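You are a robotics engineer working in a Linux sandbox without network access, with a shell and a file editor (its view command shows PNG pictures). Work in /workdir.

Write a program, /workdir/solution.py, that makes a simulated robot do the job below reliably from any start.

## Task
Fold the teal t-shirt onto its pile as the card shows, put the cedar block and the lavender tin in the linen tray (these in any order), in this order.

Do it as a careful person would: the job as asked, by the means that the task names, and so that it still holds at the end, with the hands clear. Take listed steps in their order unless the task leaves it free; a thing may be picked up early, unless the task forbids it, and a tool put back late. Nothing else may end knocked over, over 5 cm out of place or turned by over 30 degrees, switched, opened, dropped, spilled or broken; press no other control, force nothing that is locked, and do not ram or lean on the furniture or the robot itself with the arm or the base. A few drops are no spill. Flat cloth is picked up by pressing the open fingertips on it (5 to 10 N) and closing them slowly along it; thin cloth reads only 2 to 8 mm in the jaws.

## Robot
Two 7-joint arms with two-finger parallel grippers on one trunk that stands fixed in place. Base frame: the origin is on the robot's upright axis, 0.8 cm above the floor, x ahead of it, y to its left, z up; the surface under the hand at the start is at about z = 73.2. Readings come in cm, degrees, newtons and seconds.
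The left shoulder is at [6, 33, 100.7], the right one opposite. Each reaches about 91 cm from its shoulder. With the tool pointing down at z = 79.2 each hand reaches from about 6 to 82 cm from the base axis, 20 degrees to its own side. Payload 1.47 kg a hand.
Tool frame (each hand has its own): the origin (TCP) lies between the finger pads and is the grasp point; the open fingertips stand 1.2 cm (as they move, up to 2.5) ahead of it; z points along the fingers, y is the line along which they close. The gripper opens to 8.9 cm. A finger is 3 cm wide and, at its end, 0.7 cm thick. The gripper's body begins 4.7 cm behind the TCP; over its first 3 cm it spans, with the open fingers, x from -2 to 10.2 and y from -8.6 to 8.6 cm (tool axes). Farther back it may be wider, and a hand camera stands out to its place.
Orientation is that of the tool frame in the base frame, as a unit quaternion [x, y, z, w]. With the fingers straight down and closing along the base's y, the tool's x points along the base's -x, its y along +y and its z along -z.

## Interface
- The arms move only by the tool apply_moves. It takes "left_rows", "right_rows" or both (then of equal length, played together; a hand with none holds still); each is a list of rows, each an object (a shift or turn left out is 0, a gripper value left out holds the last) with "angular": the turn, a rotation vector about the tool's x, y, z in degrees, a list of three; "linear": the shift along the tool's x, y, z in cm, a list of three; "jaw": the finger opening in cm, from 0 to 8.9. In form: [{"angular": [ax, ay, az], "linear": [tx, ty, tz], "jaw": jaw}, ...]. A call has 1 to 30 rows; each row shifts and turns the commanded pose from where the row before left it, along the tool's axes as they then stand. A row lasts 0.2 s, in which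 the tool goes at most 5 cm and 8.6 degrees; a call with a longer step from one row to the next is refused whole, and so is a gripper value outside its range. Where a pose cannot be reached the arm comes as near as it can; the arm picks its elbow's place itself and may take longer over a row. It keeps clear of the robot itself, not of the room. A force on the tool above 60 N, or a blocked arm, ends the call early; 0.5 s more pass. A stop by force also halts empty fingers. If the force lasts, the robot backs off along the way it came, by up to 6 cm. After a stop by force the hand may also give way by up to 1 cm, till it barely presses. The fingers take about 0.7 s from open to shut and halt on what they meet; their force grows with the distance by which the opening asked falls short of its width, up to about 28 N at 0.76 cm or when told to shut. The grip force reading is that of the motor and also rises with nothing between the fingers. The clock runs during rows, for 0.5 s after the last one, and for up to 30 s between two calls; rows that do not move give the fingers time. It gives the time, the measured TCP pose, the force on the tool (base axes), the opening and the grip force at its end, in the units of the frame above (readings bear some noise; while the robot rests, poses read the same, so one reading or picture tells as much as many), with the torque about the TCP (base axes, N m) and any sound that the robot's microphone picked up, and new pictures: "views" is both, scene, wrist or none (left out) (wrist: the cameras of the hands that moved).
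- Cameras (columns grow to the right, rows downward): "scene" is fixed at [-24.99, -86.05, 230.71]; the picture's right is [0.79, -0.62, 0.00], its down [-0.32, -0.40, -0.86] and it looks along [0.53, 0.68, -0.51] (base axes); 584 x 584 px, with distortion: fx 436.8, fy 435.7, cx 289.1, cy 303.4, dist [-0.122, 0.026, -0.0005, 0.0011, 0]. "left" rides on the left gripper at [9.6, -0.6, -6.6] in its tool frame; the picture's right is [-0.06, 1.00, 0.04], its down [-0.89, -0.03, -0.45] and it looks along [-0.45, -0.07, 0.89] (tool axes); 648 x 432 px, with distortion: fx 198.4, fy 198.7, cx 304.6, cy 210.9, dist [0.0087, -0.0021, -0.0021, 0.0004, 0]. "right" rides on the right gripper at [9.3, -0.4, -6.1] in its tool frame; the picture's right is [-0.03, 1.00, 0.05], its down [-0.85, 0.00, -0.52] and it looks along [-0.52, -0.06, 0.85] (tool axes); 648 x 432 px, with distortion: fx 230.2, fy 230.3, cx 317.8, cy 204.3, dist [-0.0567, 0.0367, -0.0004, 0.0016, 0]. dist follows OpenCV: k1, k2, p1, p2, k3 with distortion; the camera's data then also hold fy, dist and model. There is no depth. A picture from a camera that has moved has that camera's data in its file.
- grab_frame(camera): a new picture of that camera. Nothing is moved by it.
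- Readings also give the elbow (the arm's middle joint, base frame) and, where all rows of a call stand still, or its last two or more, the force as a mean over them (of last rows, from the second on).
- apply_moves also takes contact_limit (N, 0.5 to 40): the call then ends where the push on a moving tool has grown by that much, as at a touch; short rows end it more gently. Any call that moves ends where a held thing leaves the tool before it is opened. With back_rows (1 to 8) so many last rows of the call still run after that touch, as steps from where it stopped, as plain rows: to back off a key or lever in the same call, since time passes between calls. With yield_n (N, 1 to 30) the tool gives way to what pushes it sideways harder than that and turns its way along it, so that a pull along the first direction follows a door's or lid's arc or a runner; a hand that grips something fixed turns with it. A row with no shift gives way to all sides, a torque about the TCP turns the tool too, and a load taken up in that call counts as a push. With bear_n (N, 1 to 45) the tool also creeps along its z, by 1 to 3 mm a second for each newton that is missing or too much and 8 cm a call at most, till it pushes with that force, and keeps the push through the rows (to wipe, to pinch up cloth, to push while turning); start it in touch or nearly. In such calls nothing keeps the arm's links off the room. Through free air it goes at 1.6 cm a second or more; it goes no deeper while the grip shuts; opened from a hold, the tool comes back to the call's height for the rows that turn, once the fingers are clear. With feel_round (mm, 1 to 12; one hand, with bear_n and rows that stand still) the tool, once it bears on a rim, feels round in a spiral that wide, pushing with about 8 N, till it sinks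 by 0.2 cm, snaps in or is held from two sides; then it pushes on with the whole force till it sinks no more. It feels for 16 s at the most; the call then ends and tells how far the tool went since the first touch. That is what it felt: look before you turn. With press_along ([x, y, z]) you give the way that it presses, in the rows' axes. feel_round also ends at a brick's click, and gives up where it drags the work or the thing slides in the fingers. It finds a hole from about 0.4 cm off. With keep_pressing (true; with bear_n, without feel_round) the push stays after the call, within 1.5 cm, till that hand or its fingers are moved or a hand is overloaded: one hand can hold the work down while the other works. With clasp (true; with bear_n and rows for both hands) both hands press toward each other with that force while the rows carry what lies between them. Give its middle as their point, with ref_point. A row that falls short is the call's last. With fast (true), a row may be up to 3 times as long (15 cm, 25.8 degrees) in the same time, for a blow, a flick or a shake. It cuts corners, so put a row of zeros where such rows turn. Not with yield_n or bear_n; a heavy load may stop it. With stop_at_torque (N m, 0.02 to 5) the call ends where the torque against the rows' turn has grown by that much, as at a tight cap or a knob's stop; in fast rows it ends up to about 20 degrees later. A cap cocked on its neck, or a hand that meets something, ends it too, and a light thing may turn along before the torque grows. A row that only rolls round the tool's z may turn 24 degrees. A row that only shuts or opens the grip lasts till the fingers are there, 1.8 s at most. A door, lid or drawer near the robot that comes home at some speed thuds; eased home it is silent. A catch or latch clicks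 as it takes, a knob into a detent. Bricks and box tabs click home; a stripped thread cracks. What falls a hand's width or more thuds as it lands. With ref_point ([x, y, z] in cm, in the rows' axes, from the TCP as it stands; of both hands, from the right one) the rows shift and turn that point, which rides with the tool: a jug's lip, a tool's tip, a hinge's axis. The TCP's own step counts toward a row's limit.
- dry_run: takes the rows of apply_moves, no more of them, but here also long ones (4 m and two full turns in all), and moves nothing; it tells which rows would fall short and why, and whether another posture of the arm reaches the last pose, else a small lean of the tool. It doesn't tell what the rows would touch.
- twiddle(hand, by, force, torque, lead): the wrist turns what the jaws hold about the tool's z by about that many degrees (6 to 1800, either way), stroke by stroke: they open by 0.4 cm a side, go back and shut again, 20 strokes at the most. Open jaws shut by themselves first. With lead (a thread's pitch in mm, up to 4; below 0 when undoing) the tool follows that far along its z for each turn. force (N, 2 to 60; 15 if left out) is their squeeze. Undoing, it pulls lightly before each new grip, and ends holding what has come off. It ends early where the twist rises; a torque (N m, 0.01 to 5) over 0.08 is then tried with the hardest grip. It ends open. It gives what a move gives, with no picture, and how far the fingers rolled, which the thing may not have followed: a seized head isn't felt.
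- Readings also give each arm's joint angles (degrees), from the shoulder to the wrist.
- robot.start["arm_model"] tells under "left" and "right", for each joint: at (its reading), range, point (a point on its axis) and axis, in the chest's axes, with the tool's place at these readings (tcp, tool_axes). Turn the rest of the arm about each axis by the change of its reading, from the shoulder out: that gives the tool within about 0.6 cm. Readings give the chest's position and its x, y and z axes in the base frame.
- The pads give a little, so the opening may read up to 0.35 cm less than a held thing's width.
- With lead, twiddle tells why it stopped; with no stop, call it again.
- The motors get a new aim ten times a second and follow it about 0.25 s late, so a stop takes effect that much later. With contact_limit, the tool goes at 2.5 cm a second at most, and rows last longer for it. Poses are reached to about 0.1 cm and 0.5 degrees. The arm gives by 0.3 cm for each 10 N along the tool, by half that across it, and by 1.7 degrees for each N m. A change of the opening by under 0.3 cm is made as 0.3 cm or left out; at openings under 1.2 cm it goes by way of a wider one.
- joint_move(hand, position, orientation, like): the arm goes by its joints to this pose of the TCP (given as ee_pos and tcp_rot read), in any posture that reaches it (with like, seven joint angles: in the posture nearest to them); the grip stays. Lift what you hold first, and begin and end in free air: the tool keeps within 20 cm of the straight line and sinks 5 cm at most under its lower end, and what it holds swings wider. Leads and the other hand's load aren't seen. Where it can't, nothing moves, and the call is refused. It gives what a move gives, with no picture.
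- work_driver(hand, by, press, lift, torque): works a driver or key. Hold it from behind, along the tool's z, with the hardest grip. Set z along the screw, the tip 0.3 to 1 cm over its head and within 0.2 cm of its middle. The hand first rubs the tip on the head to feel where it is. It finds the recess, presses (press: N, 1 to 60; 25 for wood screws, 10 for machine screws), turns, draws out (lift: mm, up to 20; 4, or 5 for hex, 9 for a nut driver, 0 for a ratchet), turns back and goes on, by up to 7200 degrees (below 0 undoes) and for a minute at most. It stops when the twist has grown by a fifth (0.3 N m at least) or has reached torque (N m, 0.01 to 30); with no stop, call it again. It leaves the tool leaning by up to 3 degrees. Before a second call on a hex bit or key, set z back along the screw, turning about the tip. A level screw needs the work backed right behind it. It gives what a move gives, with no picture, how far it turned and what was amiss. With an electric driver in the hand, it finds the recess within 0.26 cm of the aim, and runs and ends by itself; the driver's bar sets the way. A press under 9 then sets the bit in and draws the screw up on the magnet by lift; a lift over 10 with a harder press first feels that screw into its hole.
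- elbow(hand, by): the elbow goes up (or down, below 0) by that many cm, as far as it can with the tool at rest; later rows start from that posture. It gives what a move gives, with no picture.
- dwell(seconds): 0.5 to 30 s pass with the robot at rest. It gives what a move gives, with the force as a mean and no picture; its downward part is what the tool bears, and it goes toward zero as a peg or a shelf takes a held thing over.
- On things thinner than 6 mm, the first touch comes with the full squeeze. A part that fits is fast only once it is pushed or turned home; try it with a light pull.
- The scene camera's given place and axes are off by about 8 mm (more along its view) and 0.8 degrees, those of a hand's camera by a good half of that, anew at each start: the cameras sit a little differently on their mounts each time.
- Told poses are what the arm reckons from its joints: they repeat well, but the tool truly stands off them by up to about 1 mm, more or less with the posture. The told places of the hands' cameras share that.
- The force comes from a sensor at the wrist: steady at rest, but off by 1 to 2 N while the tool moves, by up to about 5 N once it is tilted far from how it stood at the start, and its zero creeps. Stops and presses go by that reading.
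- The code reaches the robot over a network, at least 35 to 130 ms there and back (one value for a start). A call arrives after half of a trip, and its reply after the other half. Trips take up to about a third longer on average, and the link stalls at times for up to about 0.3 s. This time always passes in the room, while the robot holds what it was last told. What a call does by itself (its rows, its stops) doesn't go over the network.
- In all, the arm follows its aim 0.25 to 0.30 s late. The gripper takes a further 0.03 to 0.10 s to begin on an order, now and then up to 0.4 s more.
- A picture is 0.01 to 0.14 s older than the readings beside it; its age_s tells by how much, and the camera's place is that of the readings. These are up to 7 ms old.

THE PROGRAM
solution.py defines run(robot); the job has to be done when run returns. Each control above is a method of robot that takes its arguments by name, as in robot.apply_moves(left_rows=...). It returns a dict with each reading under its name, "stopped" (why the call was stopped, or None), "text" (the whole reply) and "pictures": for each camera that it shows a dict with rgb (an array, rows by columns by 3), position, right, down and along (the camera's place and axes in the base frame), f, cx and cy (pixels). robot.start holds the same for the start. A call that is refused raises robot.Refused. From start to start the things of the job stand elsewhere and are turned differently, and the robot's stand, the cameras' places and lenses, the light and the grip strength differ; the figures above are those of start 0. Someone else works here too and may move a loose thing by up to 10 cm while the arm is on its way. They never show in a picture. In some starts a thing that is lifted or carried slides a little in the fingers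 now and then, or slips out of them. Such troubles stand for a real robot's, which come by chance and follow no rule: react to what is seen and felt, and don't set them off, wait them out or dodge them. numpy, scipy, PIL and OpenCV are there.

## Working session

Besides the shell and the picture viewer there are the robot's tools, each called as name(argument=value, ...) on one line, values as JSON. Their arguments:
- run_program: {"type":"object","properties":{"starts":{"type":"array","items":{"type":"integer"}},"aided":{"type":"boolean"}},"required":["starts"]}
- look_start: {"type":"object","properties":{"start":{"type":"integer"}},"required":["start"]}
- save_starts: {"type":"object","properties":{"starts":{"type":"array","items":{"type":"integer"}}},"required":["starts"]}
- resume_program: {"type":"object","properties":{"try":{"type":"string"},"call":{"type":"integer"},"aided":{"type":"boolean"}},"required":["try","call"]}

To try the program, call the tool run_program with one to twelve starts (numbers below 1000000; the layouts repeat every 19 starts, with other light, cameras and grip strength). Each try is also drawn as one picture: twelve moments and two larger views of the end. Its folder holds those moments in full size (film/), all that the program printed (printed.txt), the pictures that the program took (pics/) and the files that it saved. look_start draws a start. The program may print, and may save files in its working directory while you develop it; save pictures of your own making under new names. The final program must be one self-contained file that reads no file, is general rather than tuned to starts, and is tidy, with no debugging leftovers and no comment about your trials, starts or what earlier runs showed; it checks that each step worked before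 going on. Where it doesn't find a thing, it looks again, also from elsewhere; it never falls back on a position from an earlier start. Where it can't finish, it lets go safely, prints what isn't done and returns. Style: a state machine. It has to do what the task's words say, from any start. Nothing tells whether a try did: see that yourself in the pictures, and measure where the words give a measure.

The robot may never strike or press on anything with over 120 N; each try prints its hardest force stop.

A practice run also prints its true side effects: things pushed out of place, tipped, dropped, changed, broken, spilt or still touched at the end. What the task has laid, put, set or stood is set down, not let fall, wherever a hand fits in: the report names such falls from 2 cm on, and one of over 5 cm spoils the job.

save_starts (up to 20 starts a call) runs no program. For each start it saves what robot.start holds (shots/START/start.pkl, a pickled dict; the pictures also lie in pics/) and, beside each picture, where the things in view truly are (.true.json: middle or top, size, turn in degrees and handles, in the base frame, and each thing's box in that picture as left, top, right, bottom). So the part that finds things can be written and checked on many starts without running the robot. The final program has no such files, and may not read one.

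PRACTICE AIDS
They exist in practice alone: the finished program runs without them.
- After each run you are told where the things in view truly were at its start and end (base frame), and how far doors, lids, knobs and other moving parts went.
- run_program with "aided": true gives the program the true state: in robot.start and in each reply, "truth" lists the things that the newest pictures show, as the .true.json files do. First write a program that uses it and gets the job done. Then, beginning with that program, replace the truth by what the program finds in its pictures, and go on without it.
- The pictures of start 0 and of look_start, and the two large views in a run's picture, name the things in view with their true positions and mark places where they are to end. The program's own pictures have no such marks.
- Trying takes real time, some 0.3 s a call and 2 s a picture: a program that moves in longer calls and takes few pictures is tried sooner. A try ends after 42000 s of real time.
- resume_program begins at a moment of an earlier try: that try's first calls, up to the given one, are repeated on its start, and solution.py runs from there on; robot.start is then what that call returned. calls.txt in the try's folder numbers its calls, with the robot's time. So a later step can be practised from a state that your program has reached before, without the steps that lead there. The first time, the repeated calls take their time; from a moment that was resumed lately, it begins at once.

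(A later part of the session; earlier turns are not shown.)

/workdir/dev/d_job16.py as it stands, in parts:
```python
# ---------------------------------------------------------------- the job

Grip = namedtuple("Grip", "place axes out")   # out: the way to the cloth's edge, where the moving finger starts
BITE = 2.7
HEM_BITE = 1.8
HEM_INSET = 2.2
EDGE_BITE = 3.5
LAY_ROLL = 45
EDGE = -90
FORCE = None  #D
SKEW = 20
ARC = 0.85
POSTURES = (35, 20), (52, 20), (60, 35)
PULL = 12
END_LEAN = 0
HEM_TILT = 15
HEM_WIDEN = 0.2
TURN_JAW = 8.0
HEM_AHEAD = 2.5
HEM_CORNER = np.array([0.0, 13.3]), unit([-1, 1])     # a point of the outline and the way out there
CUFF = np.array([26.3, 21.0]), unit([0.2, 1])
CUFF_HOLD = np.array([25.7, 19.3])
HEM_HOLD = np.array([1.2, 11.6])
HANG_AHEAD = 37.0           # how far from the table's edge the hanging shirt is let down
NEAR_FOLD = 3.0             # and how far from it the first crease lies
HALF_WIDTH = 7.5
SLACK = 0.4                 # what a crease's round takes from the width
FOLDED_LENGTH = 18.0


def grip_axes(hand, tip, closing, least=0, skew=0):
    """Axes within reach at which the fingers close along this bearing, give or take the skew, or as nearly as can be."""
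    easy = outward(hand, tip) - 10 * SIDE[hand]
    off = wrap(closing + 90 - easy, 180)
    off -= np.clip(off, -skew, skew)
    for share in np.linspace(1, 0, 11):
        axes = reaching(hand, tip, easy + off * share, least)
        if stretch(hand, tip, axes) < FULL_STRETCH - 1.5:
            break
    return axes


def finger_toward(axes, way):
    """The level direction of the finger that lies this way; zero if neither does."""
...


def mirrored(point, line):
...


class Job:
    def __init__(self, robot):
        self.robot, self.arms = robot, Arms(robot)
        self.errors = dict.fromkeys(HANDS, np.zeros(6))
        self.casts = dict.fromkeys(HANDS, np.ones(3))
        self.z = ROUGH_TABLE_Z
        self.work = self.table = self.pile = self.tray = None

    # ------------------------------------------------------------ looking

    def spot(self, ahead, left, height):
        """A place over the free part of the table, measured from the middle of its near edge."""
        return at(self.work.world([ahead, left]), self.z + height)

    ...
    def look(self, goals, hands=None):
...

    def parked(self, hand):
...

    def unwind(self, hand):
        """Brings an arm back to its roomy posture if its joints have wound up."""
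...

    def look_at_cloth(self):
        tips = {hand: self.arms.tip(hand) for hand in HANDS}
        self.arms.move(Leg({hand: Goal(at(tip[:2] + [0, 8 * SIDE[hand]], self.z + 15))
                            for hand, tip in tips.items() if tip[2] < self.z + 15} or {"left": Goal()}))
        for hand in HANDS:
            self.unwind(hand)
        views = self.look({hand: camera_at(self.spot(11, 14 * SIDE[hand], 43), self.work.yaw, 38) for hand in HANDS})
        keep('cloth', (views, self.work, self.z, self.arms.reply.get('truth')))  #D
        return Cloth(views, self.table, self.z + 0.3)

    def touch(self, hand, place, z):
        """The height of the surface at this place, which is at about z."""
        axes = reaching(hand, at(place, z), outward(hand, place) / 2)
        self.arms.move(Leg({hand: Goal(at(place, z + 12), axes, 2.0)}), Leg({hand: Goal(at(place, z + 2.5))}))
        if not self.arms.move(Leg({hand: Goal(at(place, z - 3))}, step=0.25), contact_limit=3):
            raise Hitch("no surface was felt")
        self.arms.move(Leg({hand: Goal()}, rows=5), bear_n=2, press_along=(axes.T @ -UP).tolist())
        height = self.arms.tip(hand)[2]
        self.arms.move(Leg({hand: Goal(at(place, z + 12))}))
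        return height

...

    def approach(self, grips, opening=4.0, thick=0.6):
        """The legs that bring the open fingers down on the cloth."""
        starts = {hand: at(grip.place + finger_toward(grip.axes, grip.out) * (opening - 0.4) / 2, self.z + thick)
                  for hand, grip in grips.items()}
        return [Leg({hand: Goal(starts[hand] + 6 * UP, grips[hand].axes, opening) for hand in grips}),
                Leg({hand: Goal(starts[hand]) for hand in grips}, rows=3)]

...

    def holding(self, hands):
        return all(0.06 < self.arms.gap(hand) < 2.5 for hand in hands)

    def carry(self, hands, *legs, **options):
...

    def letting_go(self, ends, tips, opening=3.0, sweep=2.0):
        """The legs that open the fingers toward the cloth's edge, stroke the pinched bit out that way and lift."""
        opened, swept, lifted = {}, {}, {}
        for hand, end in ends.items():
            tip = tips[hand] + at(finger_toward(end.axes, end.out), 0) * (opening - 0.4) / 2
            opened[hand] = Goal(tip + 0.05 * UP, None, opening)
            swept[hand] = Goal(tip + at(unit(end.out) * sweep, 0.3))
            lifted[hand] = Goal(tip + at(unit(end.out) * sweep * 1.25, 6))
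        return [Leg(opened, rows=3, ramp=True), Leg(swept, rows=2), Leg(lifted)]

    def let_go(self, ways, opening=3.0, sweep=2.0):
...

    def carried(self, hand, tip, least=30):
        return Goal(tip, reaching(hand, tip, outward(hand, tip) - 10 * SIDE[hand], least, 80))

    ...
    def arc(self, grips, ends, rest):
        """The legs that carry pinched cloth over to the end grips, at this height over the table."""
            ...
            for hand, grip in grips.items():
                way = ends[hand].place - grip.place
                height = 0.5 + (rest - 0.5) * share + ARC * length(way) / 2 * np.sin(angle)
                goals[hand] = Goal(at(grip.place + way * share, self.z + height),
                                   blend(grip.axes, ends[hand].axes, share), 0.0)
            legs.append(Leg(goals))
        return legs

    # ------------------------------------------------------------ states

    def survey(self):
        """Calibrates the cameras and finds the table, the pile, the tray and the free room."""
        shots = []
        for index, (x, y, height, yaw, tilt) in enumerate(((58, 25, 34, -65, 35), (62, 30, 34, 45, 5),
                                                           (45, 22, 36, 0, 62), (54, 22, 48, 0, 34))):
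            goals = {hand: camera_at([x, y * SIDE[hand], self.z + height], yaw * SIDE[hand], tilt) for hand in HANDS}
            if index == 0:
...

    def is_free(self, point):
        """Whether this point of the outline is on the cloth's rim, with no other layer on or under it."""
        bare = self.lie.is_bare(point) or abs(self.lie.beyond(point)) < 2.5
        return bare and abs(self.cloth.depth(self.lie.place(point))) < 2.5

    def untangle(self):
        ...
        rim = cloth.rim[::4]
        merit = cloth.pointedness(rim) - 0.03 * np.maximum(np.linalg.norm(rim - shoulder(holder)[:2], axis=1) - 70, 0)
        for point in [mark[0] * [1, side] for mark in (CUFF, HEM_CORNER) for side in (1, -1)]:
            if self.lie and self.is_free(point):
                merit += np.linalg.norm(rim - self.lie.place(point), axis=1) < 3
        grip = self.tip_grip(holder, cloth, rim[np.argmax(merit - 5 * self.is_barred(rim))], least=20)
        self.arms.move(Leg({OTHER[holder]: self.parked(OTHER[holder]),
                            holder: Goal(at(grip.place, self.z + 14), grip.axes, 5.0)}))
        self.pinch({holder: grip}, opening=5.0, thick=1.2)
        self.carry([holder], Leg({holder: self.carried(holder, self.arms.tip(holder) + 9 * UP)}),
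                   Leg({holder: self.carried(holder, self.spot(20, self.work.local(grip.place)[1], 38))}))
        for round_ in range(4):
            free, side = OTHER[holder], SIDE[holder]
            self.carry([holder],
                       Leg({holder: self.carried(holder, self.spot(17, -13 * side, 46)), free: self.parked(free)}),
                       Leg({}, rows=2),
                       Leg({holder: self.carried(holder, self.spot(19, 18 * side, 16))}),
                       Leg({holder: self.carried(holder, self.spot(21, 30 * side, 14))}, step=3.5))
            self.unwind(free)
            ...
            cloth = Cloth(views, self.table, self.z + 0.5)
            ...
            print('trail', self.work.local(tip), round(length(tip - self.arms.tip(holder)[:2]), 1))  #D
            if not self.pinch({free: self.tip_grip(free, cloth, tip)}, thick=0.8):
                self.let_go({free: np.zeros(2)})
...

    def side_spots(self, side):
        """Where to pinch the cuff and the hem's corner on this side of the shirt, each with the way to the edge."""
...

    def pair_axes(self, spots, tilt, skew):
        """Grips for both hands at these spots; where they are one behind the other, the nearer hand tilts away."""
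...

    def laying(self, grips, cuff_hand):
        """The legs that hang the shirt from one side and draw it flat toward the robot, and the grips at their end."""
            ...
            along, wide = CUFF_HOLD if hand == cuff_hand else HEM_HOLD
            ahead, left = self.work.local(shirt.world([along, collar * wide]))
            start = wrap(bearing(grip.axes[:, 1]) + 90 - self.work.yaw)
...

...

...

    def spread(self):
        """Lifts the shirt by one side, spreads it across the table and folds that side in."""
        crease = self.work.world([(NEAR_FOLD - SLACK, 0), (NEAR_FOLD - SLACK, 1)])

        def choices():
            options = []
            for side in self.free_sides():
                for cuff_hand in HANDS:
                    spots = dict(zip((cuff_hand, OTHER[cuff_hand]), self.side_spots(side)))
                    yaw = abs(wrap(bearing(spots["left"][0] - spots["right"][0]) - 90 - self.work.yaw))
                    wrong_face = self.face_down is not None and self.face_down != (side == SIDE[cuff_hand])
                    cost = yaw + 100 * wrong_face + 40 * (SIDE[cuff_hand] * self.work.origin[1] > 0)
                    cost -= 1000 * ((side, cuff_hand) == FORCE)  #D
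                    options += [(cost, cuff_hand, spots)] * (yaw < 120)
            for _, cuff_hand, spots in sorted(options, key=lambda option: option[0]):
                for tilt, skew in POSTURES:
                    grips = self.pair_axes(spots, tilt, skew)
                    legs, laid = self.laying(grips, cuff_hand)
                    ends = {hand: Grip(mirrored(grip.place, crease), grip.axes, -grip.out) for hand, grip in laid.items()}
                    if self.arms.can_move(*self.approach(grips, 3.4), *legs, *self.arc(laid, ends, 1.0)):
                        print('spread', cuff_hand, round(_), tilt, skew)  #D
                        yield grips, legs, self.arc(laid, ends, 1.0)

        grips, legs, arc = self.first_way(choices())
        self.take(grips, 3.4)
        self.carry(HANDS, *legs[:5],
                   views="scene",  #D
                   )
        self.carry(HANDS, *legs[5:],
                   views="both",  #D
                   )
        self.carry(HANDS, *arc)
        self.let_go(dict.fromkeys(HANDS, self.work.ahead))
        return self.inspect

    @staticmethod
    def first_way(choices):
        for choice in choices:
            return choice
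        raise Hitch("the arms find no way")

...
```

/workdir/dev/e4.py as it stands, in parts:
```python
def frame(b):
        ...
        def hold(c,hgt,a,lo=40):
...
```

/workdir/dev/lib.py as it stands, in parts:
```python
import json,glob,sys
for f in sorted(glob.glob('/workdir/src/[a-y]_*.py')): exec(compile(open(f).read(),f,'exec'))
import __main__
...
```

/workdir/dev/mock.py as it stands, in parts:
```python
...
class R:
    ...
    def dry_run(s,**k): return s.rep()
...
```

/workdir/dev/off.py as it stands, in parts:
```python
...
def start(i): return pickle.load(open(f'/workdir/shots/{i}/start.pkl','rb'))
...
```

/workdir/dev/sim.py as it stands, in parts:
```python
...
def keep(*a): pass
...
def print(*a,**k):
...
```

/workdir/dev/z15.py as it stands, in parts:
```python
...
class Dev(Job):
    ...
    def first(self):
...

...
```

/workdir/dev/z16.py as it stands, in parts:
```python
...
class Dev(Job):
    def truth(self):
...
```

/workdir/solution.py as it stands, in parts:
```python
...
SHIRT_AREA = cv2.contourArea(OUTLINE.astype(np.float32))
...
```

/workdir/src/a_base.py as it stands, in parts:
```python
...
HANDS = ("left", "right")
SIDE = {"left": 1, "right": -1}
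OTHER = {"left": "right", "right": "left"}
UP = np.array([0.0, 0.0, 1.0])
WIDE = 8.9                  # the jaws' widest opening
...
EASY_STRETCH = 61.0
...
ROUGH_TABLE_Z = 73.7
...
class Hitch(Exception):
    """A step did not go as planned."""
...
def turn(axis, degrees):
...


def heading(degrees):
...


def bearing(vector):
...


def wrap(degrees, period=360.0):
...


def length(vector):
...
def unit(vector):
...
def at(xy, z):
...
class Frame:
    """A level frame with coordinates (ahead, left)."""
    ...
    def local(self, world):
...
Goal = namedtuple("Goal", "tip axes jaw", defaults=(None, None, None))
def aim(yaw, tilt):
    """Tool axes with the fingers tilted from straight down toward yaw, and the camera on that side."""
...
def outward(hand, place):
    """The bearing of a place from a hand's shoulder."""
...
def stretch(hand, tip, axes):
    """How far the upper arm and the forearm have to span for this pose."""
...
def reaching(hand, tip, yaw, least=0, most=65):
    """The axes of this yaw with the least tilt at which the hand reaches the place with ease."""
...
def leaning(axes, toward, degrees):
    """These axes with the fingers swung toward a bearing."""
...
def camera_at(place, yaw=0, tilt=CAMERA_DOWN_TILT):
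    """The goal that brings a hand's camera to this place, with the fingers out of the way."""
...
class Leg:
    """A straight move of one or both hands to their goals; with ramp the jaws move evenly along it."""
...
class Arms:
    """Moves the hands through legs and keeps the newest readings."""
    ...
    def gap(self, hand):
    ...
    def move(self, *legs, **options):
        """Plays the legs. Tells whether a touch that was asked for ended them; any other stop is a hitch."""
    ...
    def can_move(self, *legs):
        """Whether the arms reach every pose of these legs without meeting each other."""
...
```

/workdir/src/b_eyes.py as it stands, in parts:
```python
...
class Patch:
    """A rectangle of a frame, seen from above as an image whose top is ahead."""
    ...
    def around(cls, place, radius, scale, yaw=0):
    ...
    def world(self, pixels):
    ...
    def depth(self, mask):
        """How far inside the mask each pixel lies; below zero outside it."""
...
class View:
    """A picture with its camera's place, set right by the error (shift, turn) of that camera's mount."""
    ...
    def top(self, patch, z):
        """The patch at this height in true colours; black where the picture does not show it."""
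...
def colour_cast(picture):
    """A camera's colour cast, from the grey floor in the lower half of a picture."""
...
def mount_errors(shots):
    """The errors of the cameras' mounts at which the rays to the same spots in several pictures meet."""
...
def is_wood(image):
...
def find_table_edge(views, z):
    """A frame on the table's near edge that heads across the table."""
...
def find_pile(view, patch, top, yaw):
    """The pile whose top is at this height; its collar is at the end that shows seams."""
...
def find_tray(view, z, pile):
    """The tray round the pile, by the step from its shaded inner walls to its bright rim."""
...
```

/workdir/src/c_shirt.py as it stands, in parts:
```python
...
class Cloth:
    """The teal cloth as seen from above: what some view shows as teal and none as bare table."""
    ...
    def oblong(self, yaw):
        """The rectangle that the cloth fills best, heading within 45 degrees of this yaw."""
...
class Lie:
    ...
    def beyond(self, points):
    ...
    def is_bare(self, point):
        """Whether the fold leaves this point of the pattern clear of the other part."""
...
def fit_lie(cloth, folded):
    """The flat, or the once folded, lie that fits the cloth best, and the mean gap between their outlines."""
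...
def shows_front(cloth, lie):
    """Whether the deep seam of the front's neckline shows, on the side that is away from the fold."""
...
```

View /workdir/view/a.png

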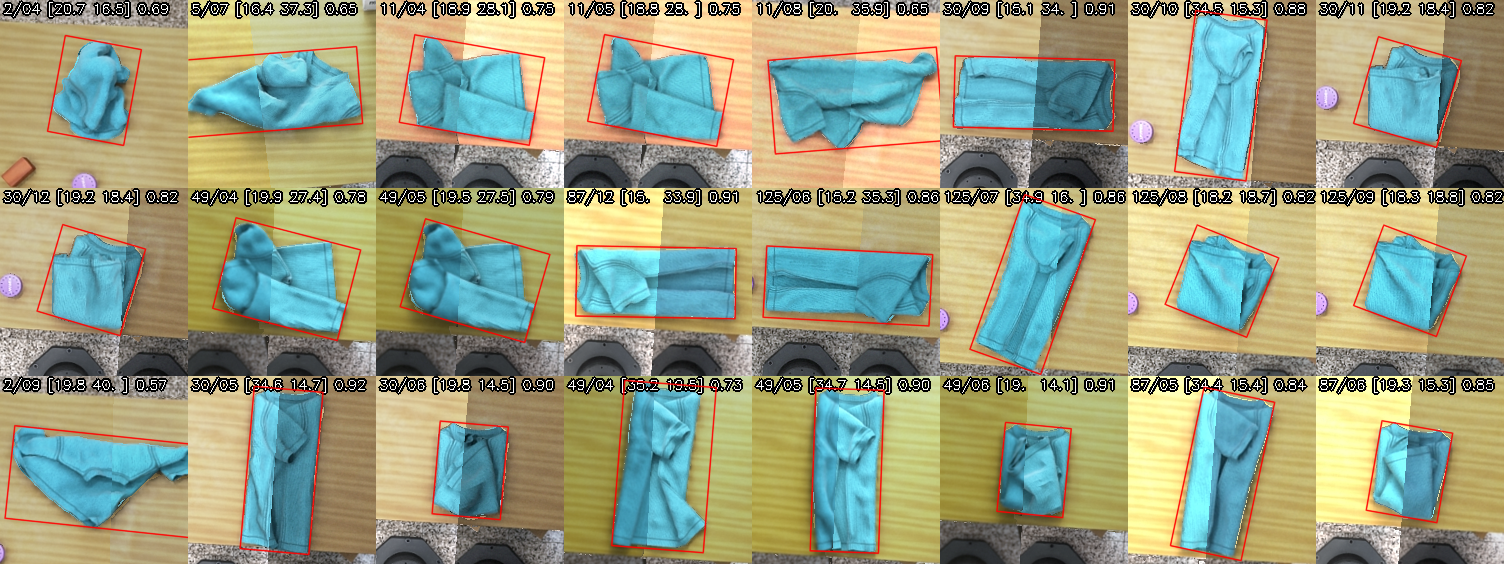

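```bash
cd /workdir; python3 - <<'E'
old=open('dev/d_job16.py').read()
def part(a,b): return old[old.index(a):old.index(b)]
head='''# ---------------------------------------------------------------- the job

Grip = namedtuple("Grip", "place axes out")   # out: the way to the cloth's edge, where the moving finger starts
HEM_CORNER = np.array([0.0, 13.3]), unit([-1, 1])     # a point of the outline and the way out there
CUFF = np.array([26.3, 21.0]), unit([0.2, 1])
CUFF_HOLD = np.array([25.7, 19.2])
HEM_HOLD = np.array([1.3, 11.5])
CUFF_LOOP, HEM_LOOP = 1.8, 2.5      # what cloth takes up when it is laid against the way that it leaves the fingers
SKEW = 20                   # how far the closing line may be off the way to the edge
POSTURES = (35, 20), (52, 20), (60, 35)
HANG_AHEAD = 37.0           # how far from the table's edge the hanging shirt is let down
NEAR_FOLD = 3.0             # and how far from it the first crease lies
HALF_WIDTH = 7.6
SLACK = 0.5                 # what a crease's round takes from the width
FOLDED_LENGTH = 18.0
FINDERS = {"lavender tin": find_tin, "cedar block": find_block}
CARRY_HEIGHT = 4.2          # of the fingertips, so that what they hold just clears the tray's rim
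BITE = 2.7
HEM_BITE = 1.8
HEM_INSET = 2.2
EDGE_BITE = 3.5
EDGE_LEAN = 0
LAY_ROLL = 45
EDGE = -90
FORCE = None  #D
ARC = 0.85
PULL = 12
END_LEAN = 0
HEM_TILT = 15
HEM_WIDEN = 0.2
TURN_JAWS = 5.0, 8.0
HEM_AHEAD = 2.5


'''
head+=part('def grip_axes','class Job')
head+='''def first(choices, complaint):
    for choice in choices:
        if choice is not None:
            return choice
    raise Hitch(complaint)


class Job:
    def __init__(self, robot):
        self.robot, self.arms = robot, Arms(robot)
        self.errors = dict.fromkeys(HANDS, np.zeros(6))
        self.casts = dict.fromkeys(HANDS, np.ones(3))
        self.z = ROUGH_TABLE_Z
        self.work = Frame((48, 0), 0)       # on the table's near edge, in the middle of the free room
        self.table = self.pile = self.tray = None
        self.cloth = self.lie = self.face_down = self.oblong = None
        self.folds = 0
        self.things, self.stowed = {}, {}
        self.wanted = self.carrier = None

    # ------------------------------------------------------------ looking

'''
head+=part('    def spot(','    def look_at_cloth')
head+='''    def lift_hands(self):
        low = {hand: self.arms.tip(hand) for hand in HANDS if self.arms.tip(hand)[2] < self.z + 14}
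        if low:
            self.arms.move(Leg({hand: Goal(at(tip[:2] + [0, 4 * SIDE[hand]], self.z + 15)) for hand, tip in low.items()}))
        for hand in HANDS:
            self.unwind(hand)

    def look_down(self, place, height):
        """A view from above this place, by the nearer hand."""
        hand = "left" if place[1] > 0 else "right"
        self.lift_hands()
        view, = self.look({hand: camera_at(at(place, self.z + height), self.work.yaw),
                           OTHER[hand]: self.parked(OTHER[hand])}, [hand])
        keep('down', ([view], self.work, self.z, self.arms.reply.get('truth')))  #D
        return view

    def seek(self, name, finder, near, farther=()):
        """Looks from above this place, then from round about it and from farther places, till the finder succeeds."""
        places = [near + shift for shift in np.array([(0, 0), (-7, 5), (5, -7)])] + list(farther)
        return first((finder(self.look_down(place, 32)) for place in places), f"the {name} was not found")

    def seek_thing(self, name):
        def finder(view):
            return FINDERS[name](view, self.table, self.z, ~self.in_tray(self.table.places, -2.5))

        near = self.things[name].frame.origin - [8, 0] if name in self.things else self.work.world([5, 25])
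        self.things[name] = self.seek(name, finder, near, self.work.world([(12, 48), (28, 25), (12, 0), (28, -10)]))

    def in_tray(self, places, margin=0.0):
        ahead, left = np.moveaxis(self.tray.frame.local(places), -1, 0)
        return (ahead < margin) & (np.abs(left) < self.tray.width / 2 + margin)

    def look_at_pile(self):
        def finder(view):
            pile = find_pile(view, Patch.around(self.pile.frame.origin, 22, 8), self.pile.top, self.work.yaw)
            tray = pile and find_tray(view, self.z, pile)
            return tray and (pile, tray)

        pile, self.tray = self.seek("pile in its tray", finder, self.pile.frame.origin + 3 * self.work.ahead)
        yaw = pile.frame.yaw + np.clip(wrap(self.tray.frame.yaw - pile.frame.yaw, 180), -3, 3)
        self.pile = pile._replace(frame=Frame(pile.frame.origin, yaw))

    def look_at_cloth(self):
        self.lift_hands()
        views = self.look({hand: camera_at(self.spot(11, 14 * SIDE[hand], 43), self.work.yaw, 38) for hand in HANDS})
        keep('cloth', (views, self.work, self.z + .35 * self.folds, self.arms.reply.get('truth')))  #D
        return Cloth(views, self.table, self.z + 0.3 + 0.35 * self.folds)

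'''
head+=part('    def touch(','    def approach(')
head+='''    def approach(self, grips, opening=4.0):
        """The legs that bring the open fingers down on the cloth."""
        starts = {hand: at(grip.place + finger_toward(grip.axes, grip.out) * (opening - 0.4) / 2,
                           self.z + 0.7 + abs(grip.axes[2, 1]) * (opening / 2 + 0.7)) for hand, grip in grips.items()}
        return [Leg({hand: Goal(starts[hand] + 6 * UP, grips[hand].axes, opening) for hand in grips}),
                Leg({hand: Goal(starts[hand]) for hand in grips}, rows=3)]

    def pinch(self, grips, opening=4.0):
        """Presses the open fingertips on the cloth and shuts them; tells whether each hand then holds cloth."""
        self.arms.move(*self.approach(grips, opening))
        down = unit(sum(grip.axes.T @ -UP for grip in grips.values()))
        shut = {hand: Goal(at(grip.place, self.arms.tip(hand)[2] - abs(grip.axes[2, 1]) * (opening - 1) / 2) + 0.01,
                           None, 0.0) for hand, grip in grips.items()}
        self.arms.move(Leg({}, rows=3), Leg(shut, rows=5, ramp=True), bear_n=6, press_along=down.tolist())
        return self.holding(grips)

    def take(self, grips, opening):
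        if not self.pinch(grips, opening):
            raise Hitch("a pinch took no cloth")

'''
head+=part('    def holding(','    def letting_go')
head+='''    def let_go(self, ways, sweep=2.0):
        """Opens the fingers toward the cloth's edge, strokes the pinched bit out that way and lifts."""
        opened, swept, lifted = {}, {}, {}
        for hand, way in ways.items():
            tip = self.arms.tip(hand) + at(1.3 * finger_toward(self.arms.axes(hand), way), 0)
            opened[hand] = Goal(tip + 0.05 * UP, None, 3.0)
            swept[hand] = Goal(tip + at(sweep * way, 0.3))
            lifted[hand] = Goal(tip + at(1.25 * sweep * way, 6))
        self.arms.move(Leg(opened, rows=3, ramp=True), Leg(swept, rows=2), Leg(lifted))

'''
head+=part('    def carried(','    # ------------------------------------------------------------ states')
open('src/d_job.py','w').write(head)

s='''    # ------------------------------------------------------------ states: getting to know the table

    def survey(self):
        """Calibrates the hands' cameras and finds the table's near edge and its height."""
        for hand in HANDS:
            self.arms.swing(hand, camera_at([54, 25 * SIDE[hand], self.z + 42]))
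        shots = []
        for x, y, height, yaw, tilt in (58, 25, 34, -65, 35), (62, 30, 34, 45, 5), (45, 22, 36, 0, 62), (54, 22, 48, 0, 34):
            goals = {hand: camera_at([x, y * SIDE[hand], self.z + height], yaw * SIDE[hand], tilt) for hand in HANDS}
            self.arms.move(Leg(goals), Leg({}, rows=2), views="wrist")
            shots += [(hand, self.arms.reply["pictures"][hand]) for hand in HANDS]
        self.errors = mount_errors(shots)
        self.casts = {hand: colour_cast(picture) for hand, picture in shots[-2:]}
        views = [View(picture, self.errors[hand], self.casts[hand]) for hand, picture in shots[-2:]]
        keep('survey', (shots, views, self.robot.start.get('truth', []) + self.arms.reply.get('truth', [])))  #D
        edge = find_table_edge(views, self.z)
        patch = Patch(edge, (0, 42), (-40, 50), 4)
        bare = patch.depth(np.all([is_wood(view.top(patch, self.z)) for view in views], axis=0))
        room = np.minimum(bare, 6) - 0.05 * np.linalg.norm(edge.local(patch.places) - [12, 0], axis=-1)
        place = patch.places[np.unravel_index(np.argmax(room), patch.shape)]
        hand = "left" if place[1] > 0 else "right"
        self.arms.move(Leg({OTHER[hand]: self.parked(OTHER[hand])}))
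        self.z = self.touch(hand, place, self.z)
        self.work = find_table_edge(views, self.z)
        self.table = Patch(self.work, (-5, 48), (-70, 70), 5)
        return self.find_room

    def find_room(self):
        """Finds the pile in its tray and the small things, and takes the room between them to work in."""
        self.pile = self.seek("pile", lambda view: find_pile(view, self.table, self.z + PILE_HEIGHT, self.work.yaw),
                              self.work.world([14, -36]), self.work.world([(14, -55), (14, -15)]))
        self.look_at_pile()
        for name in FINDERS:
            self.seek_thing(name)
        right = self.work.local(self.tray.frame.world([-15, self.tray.width / 2 + 1]))[1]
        left = min(self.work.local(thing.frame.origin)[1] for thing in self.things.values()) - 3
        least = right + np.clip((left - right) / 2 + 1, 21, 24)
        middle = np.clip(self.work.local([55, 0])[1], least, np.clip(left - 21, least, right + 31))
        self.work = Frame(self.work.world([0, middle]), self.work.yaw)
        print('z', round(self.z, 2), 'work', self.work.origin, self.work.yaw, 'room', round(right - middle, 1), round(left - middle, 1), 'pile', self.pile.frame.origin, self.pile.frame.yaw, self.pile.size, *[t.frame.origin for t in self.things.values()])  #D
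        return self.inspect

    # ------------------------------------------------------------ states: the shirt

    def inspect(self):
        """Sees how the shirt lies and whether the last step worked, and chooses the next one."""
        self.cloth = self.look_at_cloth()
        self.lie = self.face_down = None
        if self.folds:
            frame, (long, wide), filled = self.oblong = self.cloth.oblong(self.oblong.frame.yaw)
            askew = abs(wrap(frame.yaw - self.work.yaw))
            print('oblong', self.oblong.size, round(filled, 2), self.work.local(frame.origin), round(askew))  #D
            if self.folds == 3 and 16 < long < 21 and 13 < wide < 19 and filled > 0.8:
                return self.stack
            if long > 32.5 and 13 < wide < 18 and filled > 0.82:
                self.folds = 2
                hem = self.work.local(frame.world([-long / 2, 0]))[0]
                return self.fold_hem if askew < 15 and 0.8 < hem < 6 else self.turn_strip
            self.folds = 0
        if self.cloth.area < 0.45 * SHIRT_AREA:
            return self.untangle
        lie, misfit = fit_lie(self.cloth, folded=False)
        if misfit > 0.9:
            lie, misfit = fit_lie(self.cloth, folded=True)
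            if misfit > 0.7:
                print('misfit', round(misfit, 2))  #D
                return self.untangle
        self.lie = lie
        side = np.sign(lie.normal[1])
        crease = -lie.beyond(np.array([(0, 0), NECK]))
        across = abs(wrap(lie.frame.yaw - self.work.yaw - 90 * side)) < 15 and 3 < crease.min() and crease.max() < 12
        if across or lie.is_bare(NECK):
            self.face_down = shows_front(self.cloth, lie) == (lie.beyond(NECK) > 0)
        print('misfit', round(misfit, 2), 'yaw', round(wrap(lie.frame.yaw - self.work.yaw)), 'crease', crease, 'down', self.face_down)  #D
        if across and (self.face_down or FORCE) and misfit < 0.4 and np.abs(crease - HALF_WIDTH).max() < 1.8:  #D
            return self.fold_far_side  #D
        if across and self.face_down and misfit < 0.4 and np.abs(crease - HALF_WIDTH).max() < 1.8:
            return self.fold_far_side
        return self.spread if self.side_holds() else self.untangle

    def is_barred(self, places):
        """Whether the tray, a small thing or the table's edge is too near these places to pinch there."""
        near = [np.linalg.norm(places - thing.frame.origin, axis=-1) < 5 for thing in self.things.values()]
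        return self.in_tray(places, 4) | (self.work.local(places)[..., 0] < 1) | np.any(near, axis=0)

'''
s+=part('    def is_free(','    def side_spots').replace("self.pinch({holder: grip}, opening=5.0, thick=1.2)","self.take({holder: grip}, 5.0)").replace(", thick=0.8)",")")
s+=part('    def side_spots','    def pair_axes')
s+='''    def side_holds(self):
        """The ways to hold a free side of the shirt, best first: the hand on the cuff, the spots, and if it turns over."""
        holds = []
        for side in 1, -1:
            if all(self.is_free(mark[0] * [1, side]) for mark in (CUFF, HEM_CORNER)):
                for cuff_hand in HANDS:
                    spots = dict(zip((cuff_hand, OTHER[cuff_hand]), self.side_spots(side)))
                    places = np.array([spots[hand][0] for hand in HANDS])
                    askew = abs(wrap(bearing(places[0] - places[1]) - 90 - self.work.yaw))
                    flips = side != SIDE[cuff_hand]
                    cost = askew + 100 * (self.face_down == flips) + 40 * (SIDE[cuff_hand] * self.work.origin[1] > 0)
                    cost -= 1000 * ((side, cuff_hand) == FORCE)  #D
                    if askew < 98 and not self.is_barred(places).any():
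                        holds.append((cost, cuff_hand, spots, flips))
        return [hold[1:] for hold in sorted(holds, key=lambda hold: hold[0])]

'''
t=part('    def pair_axes','    def spread(')
t=t.replace("def laying(self, grips, cuff_hand)","def laying(self, grips, cuff_hand, flips)").replace('''            ahead, left = self.work.local(shirt''','''            wide -= flips * (CUFF_LOOP if hand == cuff_hand else HEM_LOOP)
            ahead, left = self.work.local(shirt''')
s+=t
s+='''    def spread(self):
        """Lifts the shirt by one side, spreads it across the table and folds that side in."""
        crease = self.work.world([(NEAR_FOLD - SLACK, 0), (NEAR_FOLD - SLACK, 1)])

        def choices():
            for cuff_hand, spots, flips in self.side_holds():
                for tilt, skew in POSTURES:
                    grips = self.pair_axes(spots, tilt, skew)
                    legs, laid = self.laying(grips, cuff_hand, flips)
                    ends = {hand: Grip(mirrored(grip.place, crease), grip.axes, -grip.out) for hand, grip in laid.items()}
                    legs += [Leg({})] + self.arc(laid, ends, 1.0)
                    if self.arms.can_move(*self.approach(grips), *legs):
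                        print('spread', cuff_hand, 'flips', flips, 'askew', round(wrap(bearing(grips['left'].place - grips['right'].place) - 90 - self.work.yaw)), tilt, skew)  #D
                        yield grips, legs

        grips, legs = next(choices(), (None, None))
        if not grips:
            return self.untangle
        self.take(grips, 3.5)
        self.carry(HANDS, *legs[:5])
        self.carry(HANDS, *legs[5:])
        self.let_go(dict.fromkeys(HANDS, self.work.ahead))
        return self.inspect

    def fold_far_side(self):
        """Folds the far side with its sleeve in, as far from the near crease as the pile is wide."""
        shirt = self.lie.frame
        side = int(np.sign(shirt.left @ self.work.ahead))
        out = side * shirt.left
        near = np.array([self.cloth.edge(shirt.world([along, 0]), -out) for along in (4, 28)])
        places = dict(zip(HANDS[::-side], (place for place, _ in self.side_spots(side))))
        crease = near + (2 * HALF_WIDTH + SLACK) * out
        grips = self.pair_axes({hand: (place, out) for hand, place in places.items()}, 0, SKEW)
        ends = self.pair_axes({hand: (mirrored(place, crease), -out) for hand, place in places.items()}, 0, SKEW)
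        self.take(grips, 3.5)
        self.folds, self.oblong = 2, Oblong(shirt, None, None)
        self.carry(HANDS, *self.arc(grips, ends, 1.5))
        self.let_go(dict.fromkeys(HANDS, -out))
        return self.inspect

    def turn_strip(self):
        """Presses one hand on the collar and one on the hem, and slides the shirt round till its hem is nearest."""
        frame, (long, _), _ = self.oblong
        angle = wrap(self.work.yaw - frame.yaw)
        hem = frame.world([-long / 2, 0])
        shift = self.work.world([HEM_AHEAD, np.clip(self.work.local([55, 0])[1], -7, 7)]) - hem
        roles = dict(zip(HANDS if angle < 0 else HANDS[::-1], zip((long - 2.8, 4.0), TURN_JAWS)))

        def leg(share, height):
            strip = Frame(hem + share * shift, frame.yaw + share * angle)
            return Leg({hand: Goal(at(strip.world([along, 0]), self.z + height),
                                   aim(strip.yaw + 0.15 * angle * (1 - share) - 20 * SIDE[hand] * share, 25), jaw)
                        for hand, (along, jaw) in roles.items()}, step=2.5 if height < 1 else 4.8)

        self.arms.move(leg(0, 7), leg(0, 0.7))
        self.oblong = Oblong(Frame(hem, frame.yaw + 0.8 * angle), None, None)
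        self.arms.move(Leg({}, rows=3), *[leg(share, 0.7) for share in np.linspace(0, 1, 23)[1:]],
                       bear_n=3, press_along=(aim(0, 25).T @ -UP).tolist())
        self.arms.move(leg(1, 6))
        return self.inspect

    def fold_hem(self):
        """Draws the shirt nearer by the corners of its hem and lays the hem on the collar."""
        cloth, (frame, (long, _), _) = self.cloth, self.oblong
        strip = Frame(frame.world([-long / 2, 0]), frame.yaw)
        grips, drawn, ends = {}, {}, {}
        sides = np.array([[strip.local(cloth.edge(strip.world([along, 0]), side * strip.left))[1] for side in (1, -1)]
                          for along in (3, long - 5)])
        for (hand, side), edge in zip(SIDE.items(), sides[0]):
            wide = edge - HEM_INSET * side
            place = cloth.edge(strip.world([5, wide]), -strip.ahead) + HEM_BITE * strip.ahead
            axes = aim(strip.yaw + 85 * side, -HEM_TILT)
            along = 2 * (long - FOLDED_LENGTH) - 1.3 - strip.local(place)[0] - PULL
            grips[hand] = Grip(place, axes, -strip.ahead)
            drawn[hand] = Grip(place - PULL * strip.ahead, axes, -strip.ahead)
            ends[hand] = Grip(strip.world([along, wide + HEM_WIDEN * side + (sides[1] - sides[0]).mean()]),
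                              leaning(axes, strip.yaw + 180, END_LEAN), strip.ahead)
        self.take(grips, HEM_BITE + 1.7)
        self.folds = 3
        self.carry(HANDS, Leg({hand: Goal(at(grip.place - strip.ahead, self.z + 1.2)) for hand, grip in grips.items()}),
                   Leg({hand: Goal(at(grip.place, self.z + 1.2)) for hand, grip in drawn.items()}, step=2.5), Leg({}),
                   *self.arc(drawn, ends, 2.0))
        self.let_go(dict.fromkeys(HANDS, strip.ahead))
        return self.inspect

    def stack(self):
        """Takes the folded shirt by an edge, turns it face up and lays it on the pile."""
        self.look_at_pile()
        cloth, packet, pile, hand = self.cloth, self.oblong.frame, self.pile.frame, "right"
        edge = EDGE
        out = heading(packet.yaw + edge)
        held = cloth.edge(packet.origin, out)
        width = ((held - cloth.rim) @ out).max()
        lay = Frame(pile.origin, pile.yaw - edge)

        def choices():
            turned = lay.yaw + 180 - bearing(out)
            for roll in (LAY_ROLL, LAY_ROLL - 15, LAY_ROLL - 30):
                for yaw in sorted((wrap(lay.yaw + 90), wrap(lay.yaw - 90)), key=lambda yaw: abs(yaw) + abs(wrap(yaw - turned))):
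                    def over(along, height, lean):
                        axes = leaning(aim(yaw, 0), lay.yaw + 180, lean)
                        return Leg({hand: Goal(at(lay.world([along, 0]), self.pile.top + height), axes)}, step=2.5)

                    upright = aim(yaw - turned, 0)
                    grip = Grip(held - EDGE_BITE * out, leaning(upright, bearing(-out), EDGE_LEAN), out)
                    hang = width - EDGE_BITE + 1
                    end = width / 2 - EDGE_BITE + 1
                    legs = [Leg({hand: Goal(at(grip.place - 1.0 * out, self.z + 6), upright, 0.0)}, step=2.5),
                            Leg({hand: Goal(at(grip.place - 6.0 * out, self.z + hang + 2))}, step=2.5),
                            Leg({hand: Goal(at((2 * grip.place + pile.origin) / 3, self.pile.top + hang + 5),
                                            aim((yaw + wrap(yaw - turned)) / 2, 0))}),
                            over(-width / 2, hang + 5, 0), over(-width / 2, hang, 10), over(end - 5, hang - 4, 25),
                            over(end - 1, 4, roll), over(end, 1.8, roll)]
                    away = [over(end + 5.5, 2.8, roll), over(end + 5, 10, 15)]
                    if self.arms.can_move(*self.approach({hand: grip}), *legs, *away):
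                        print('stack', roll, round(yaw))  #D
                        yield grip, legs, away

        self.arms.move(Leg({hand: Goal(at(held, self.z + 16), aim(0, 0))}))
        grip, legs, away = first(choices(), "the arm finds no way onto the pile")
        self.take({hand: grip}, (EDGE_BITE + 1.8) / np.cos(np.radians(EDGE_LEAN)))
        for n in 2, 2, 1, 1: self.arms.move(*legs[:n], views='wrist'); legs = legs[n:]  #D
        self.carry([hand], *legs,
                   views="wrist",  #D
                   )
        self.arms.move(Leg({hand: Goal(self.arms.tip(hand) + at(lay.ahead, 0.8), None, 3.5)}, rows=3, ramp=True), *away)
        return self.check_stack

    def check_stack(self):
        """Sees whether the shirt lies square on the pile."""
        view = self.look_down(self.pile.frame.origin, 34)
        keep('final', ([view], self.work, self.pile.top + 1.2, None))  #D
        cloth = Cloth([view], Patch.around(self.pile.frame.origin, 25, 8), self.pile.top + 1.5)
        rim = self.pile.frame.local(cloth.rim)
        print('on pile', rim.min(axis=0), rim.max(axis=0), *cloth.oblong(self.pile.frame.yaw)[1:2]); self.truth()  #D
        self.look({"right": camera_at(at(self.pile.frame.world([-12, 0]), self.z + 24), self.pile.frame.yaw, 45), 'left': camera_at(self.spot(14, -4, 20), -80, 70)})  #D
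        return self.take_stock

'''
open('src/e_fold.py','w').write(s)

s='''    # ------------------------------------------------------------ states: the block and the tin

    def take_stock(self):
        """Looks into the tray and chooses the nearest thing that is not in it yet."""
        def finder(view):
            tray = find_tray(view, self.z, self.pile)
            return tray and (view, tray)

        view, self.tray = self.seek("tray", finder, self.tray.frame.world([-15, 0]))
        patch = Patch(self.tray.frame, (-14, 2), (-15, 15), 8)
        seen = {name: find(view, patch, self.z + TRAY_FLOOR, self.in_tray(patch.places)) for name, find in FINDERS.items()}
        self.stowed = {name: thing for name, thing in seen.items() if thing}
        print('stowed', {n: (self.tray.frame.local(t.frame.origin), t.size) for n, t in self.stowed.items()})  #D
        missing = [name for name in FINDERS if name not in self.stowed]
        if not missing:
            return None
        self.wanted = min(missing, key=lambda name: self.things[name].frame.origin[1])
        self.seek_thing(self.wanted)
        return self.pick

    def pick_axes(self, hand, thing):
        """Axes at which this hand closes on the thing's narrow way; the right hand tilts as it has to in the tray."""
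        easy = outward(hand, thing.frame.origin)
        yaw = easy + wrap(thing.frame.yaw - easy, 180) * (thing.size[0] > thing.size[1])
        return aim(yaw, STOW_TILT) if hand == "right" else reaching(hand, at(thing.frame.origin, self.z), yaw)

    def pick(self):
        """Takes the wanted thing: with the right hand if that reaches it well, else with the left."""
        thing = self.things[self.wanted]
        place, axes = at(thing.frame.origin, self.z), self.pick_axes("right", thing)
        handy = abs(wrap(bearing(axes[:, 2]) - outward("right", place))) < 45 and stretch("right", place, axes) < EASY_STRETCH
        hand = "right" if handy or place[1] < -15 else "left"
        self.lift_hands()
        self.arms.move(Leg({OTHER[hand]: self.parked(OTHER[hand])}))
        for _ in range(4):
            place, axes = thing.frame.origin, self.pick_axes(hand, thing)
            view, = self.look({hand: Goal(at(place - 14 * axes[:2, 2], self.z + 7), axes, WIDE)})
            keep('near', ([view], self.work, self.z, self.arms.reply.get('truth')))  #D
            thing = FINDERS[self.wanted](view, Patch.around(place, 15, 8), self.z, True)
            if not thing:
                raise Hitch(f"the {self.wanted} is no longer where it was")
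            self.things[self.wanted] = thing
            print('near', hand, thing.frame.origin, round(thing.frame.yaw), thing.size, *[(t['centre'], t['yaw']) for t in self.robot.dry_run(left_rows=[{}]).get('truth', []) if t['name'] == self.wanted])  #D
            if length(thing.frame.origin - place) < 1.5 and abs(self.pick_axes(hand, thing)[:, 1] @ axes[:, 1]) > 0.97:
                break
        axes = self.pick_axes(hand, thing)
        tip = at(thing.frame.origin - 2 * axes[:2, 2], self.z + 0.3)
        self.arms.move(Leg({hand: Goal(tip + 3.5 * UP, axes, min(thing.size[1] + 2.8, WIDE))}))
        if self.arms.move(Leg({hand: Goal(tip)}, step=0.5), contact_limit=4) and self.arms.tip(hand)[2] > self.z + 0.8:
            raise Hitch(f"the fingers came down on the {self.wanted}")
        self.arms.move(Leg({hand: Goal(tip + 0.05 * UP, None, 0.0)}, rows=6, ramp=True))
        self.carrier = hand
        self.bring(Leg({hand: Goal(at(tip, self.z + CARRY_HEIGHT))}, step=1.5))
        return self.stow if hand == "right" else self.pass_on

    def bring(self, *legs):
        self.arms.move(*legs)
        if self.arms.gap(self.carrier) < 1.4:
            raise Hitch(f"the {self.wanted} is not in the fingers")

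    def set_down(self, floor):
        """Lowers what is carried till it stands, lets go of it and lifts the hand."""
        hand, tip = self.carrier, self.arms.tip(self.carrier)
        if not self.arms.move(Leg({hand: Goal(at(tip, floor + 1.2))}, step=0.5),
                              Leg({hand: Goal(at(tip, floor - 1))}, step=0.2), contact_limit=3):
            raise Hitch(f"the {self.wanted} found no ground")
        tip = self.arms.tip(hand)
        print('set down at', round(tip[2] - floor, 2))  #D
        self.carrier = None
        self.arms.move(Leg({hand: Goal(tip + 0.05 * UP, None, min(self.arms.gap(hand) + 1.8, WIDE))}, rows=4, ramp=True),
                       Leg({}), Leg({hand: Goal(tip + 3 * UP)}, rows=2), Leg({hand: Goal(at(tip, self.z + 15))}))

    def pass_on(self):
        """Sets the thing down in the middle, turned so that the right hand can take it."""
        place = self.work.world([14, np.clip(self.work.local([60, 4])[1], -10, 14)])
        axes = self.arms.axes("left")
        swing = wrap(outward("right", place) - 20 - bearing(axes[:, 0]))
        self.bring(Leg({"left": Goal(at(place, self.z + CARRY_HEIGHT), turn("z", swing) @ axes)}, step=3))
        self.set_down(self.z)
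        self.things[self.wanted] = self.things[self.wanted]._replace(frame=Frame(place, bearing(axes[:, 0]) + swing))
        return self.pick

    def stow(self):
        """Carries the thing over the tray's side wall into the free room behind the pile and sets it down."""
        tray, half = self.tray.frame, self.tray.width / 2
        taken = [tray.local(thing.frame.origin)[1] for thing in self.stowed.values()]
        left = 4.6 if taken and taken[0] < 0 else -4.6
        ahead = -self.things[self.wanted].size[0] / 2 - 2.2
        axes = aim(tray.yaw, STOW_TILT)
        self.bring(*[Leg({"right": Goal(at(tray.world([ahead, side]), self.z + CARRY_HEIGHT), axes)}, step=3)
                     for side in (half + 9, left)])
        self.set_down(self.z + TRAY_FLOOR)
        return self.take_stock

    # ------------------------------------------------------------ after a hitch

    def recover(self):
        """Sets down what the hands hold, cloth in the middle of the free room, and lifts them."""
        if self.carrier and self.arms.gap(self.carrier) > 1.4:
            self.set_down(self.z)
        self.carrier = None
        holders = [hand for hand in HANDS if self.arms.jaw[hand] == 0 and self.holding([hand])
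                   and self.arms.tip(hand)[2] > self.z + 5][:1]
        others = {hand: self.arms.tip(hand) for hand in HANDS if hand not in holders}
        self.arms.move(Leg({hand: Goal(tip + 0.4 * UP, None, max(self.arms.jaw[hand], 4.0))
                            for hand, tip in others.items()}, rows=3),
                       Leg({hand: Goal(at(tip, max(tip[2], self.z + 15))) for hand, tip in others.items()}))
        for hand in holders:
            self.arms.swing(OTHER[hand], self.parked(OTHER[hand]))
            self.arms.swing(hand, self.carried(hand, self.spot(20, 0, 42)))
            self.arms.move(Leg({hand: self.carried(hand, self.spot(20, -14 * SIDE[hand], 40))}),
                           Leg({hand: self.carried(hand, self.spot(20, 15 * SIDE[hand], 1.5))}))
            self.let_go({hand: np.zeros(2)})


'''
open('src/f_things.py','w').write(s)
p='src/d_job.py'; s=open(p).read()
s=s.replace('CARRY_HEIGHT =','PILE_HEIGHT = 4.4\nTRAY_FLOOR = 0.4\nSTOW_TILT = 32              # keeps the hand clear of both the pile and the card\nCARRY_HEIGHT =',1)
open(p,'w').write(s)
p='dev/lib.py'; s=open(p).read()
s=s.replace("for f in sorted(glob.glob('/workdir/src/[a-y]_*.py')): exec(compile(open(f).read(),f,'exec'))","open('/tmp/all.py','w').write(''.join(open(f).read() for f in sorted(glob.glob('/workdir/src/[a-y]_*.py')))); exec(compile(open('/tmp/all.py').read(),'/tmp/all.py','exec'))")
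open(p,'w').write(s)
E
cat dev/m.sh; cat dev/mock.py | head -60
```

```text
sh /workdir/dev/build.sh; for s in "$@"; do timeout 200 python3 /workdir/dev/mock.py $s 2>&1 | grep -v '^  [a-z_]* n\|^  keep\|^ *$' | cut -c1-200 | tail -${N:-14}; done
"""kinematic stand-in with a flat painted world, for smoke tests: mock.py START"""
import sys,os,runpy,pickle,json,numpy as np,cv2
from scipy.spatial.transform import Rotation as Ro
S=int(sys.argv[1]); os.makedirs(f'/tmp/m_start{S}',exist_ok=True); os.chdir(f'/tmp/m_start{S}')
G=runpy.run_path('/workdir/solution.py'); View,Patch,Frame=G['View'],G['Patch'],G['Frame']
def pic(f):
    p=json.load(open(f+'.json')); p['rgb']=cv2.imread(f+'.png')[...,::-1].copy(); return p
pa=Patch(Frame((0,0),0),(10,110),(-90,90),6); Z=74
a,b=(View(pic(sorted(__import__('glob').glob(f'/workdir/runs/009_start{S}/pics/*_{h}.png'))[-1][:-4])).top(pa,Z) for h in('left','right')); world=np.where(pa.places[...,1:]>0,a,b); world[world.sum(2)==0]=120
class R:
    class Refused(Exception): pass
    def __init__(s):
        s.P={h:[np.array([50,y,100.]),np.diag([1.,-1,-1]),8.9] for h,y in(('left',25),('right',-25))}; s.t=0; s.start=s.rep()
    def pic(s,h):
        if h=='scene': return {}
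        p,A,_=s.P[h]; o=p+A@[9.5,0,-6.4]; al=A@[-.485,0,.875]; r=A@[0,1,0]; d=np.cross(al,r)
        u,v=np.meshgrid((np.arange(648)-324)/230,(np.arange(432)-216)/230); D=u[...,None]*r+v[...,None]*d+al
        X=o+D*((Z-o[2])/np.minimum(D[...,2:],-1e-3))
        return dict(rgb=cv2.remap(world,pa.pixels(X).astype(np.float32),None,1,borderValue=(120,120,120)).clip(0,255).astype(np.uint8),position=o,right=r,down=d,along=al,f=230,cx=324,cy=216)
    def rep(s,cams=(),stop=None):
        r=dict(time_s=s.t,stopped=stop,text='time_s',pictures={c:s.pic(c) for c in cams})
        for h,(p,A,j) in s.P.items(): r.update({h+'_ee_pos':p.tolist(),h+'_tcp_rot':Ro.from_matrix(A).as_quat().tolist(),h+'_finger_gap':max(j,float(os.environ.get('GAP',.3))),h+'_force':[0,0,0],h+'_joint angles':[0]*7,h+'_grasp_force':5})
        return r
    def apply_moves(s,left_rows=None,right_rows=None,views=None,contact_limit=None,**k):
        stop=None
        for h,rows in(('left',left_rows),('right',right_rows)):
            for r in rows or ():
                assert len(rows)<=30 and np.linalg.norm(r['linear'])<=5*(3 if k.get('fast') else 1) and np.linalg.norm(r['angular'])<=8.6*(3 if k.get('fast') else 1),r
                p,A,j=s.P[h]; s.P[h]=[p+A@r['linear'],A@Ro.from_rotvec(r['angular'],degrees=True).as_matrix(),r.get('jaw',j)]
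                if contact_limit and p[2]-2.5<Z and (A@r['linear'])[2]<-.01: break
        s.t+=.2*len(left_rows or right_rows)+.5
        return s.rep(('left','right') if views in('wrist','both') else (),'touch' if contact_limit else None)
    def joint_move(s,hand,position,orientation,like=None): s.P[hand][:2]=np.array(position),Ro.from_quat(orientation).as_matrix(); return s.rep()
    def grab_frame(s,camera): return s.rep([camera])
    def dwell(s,seconds): return s.rep()
    def dry_run(s,**k): return s.rep()
G['run'](R())
```

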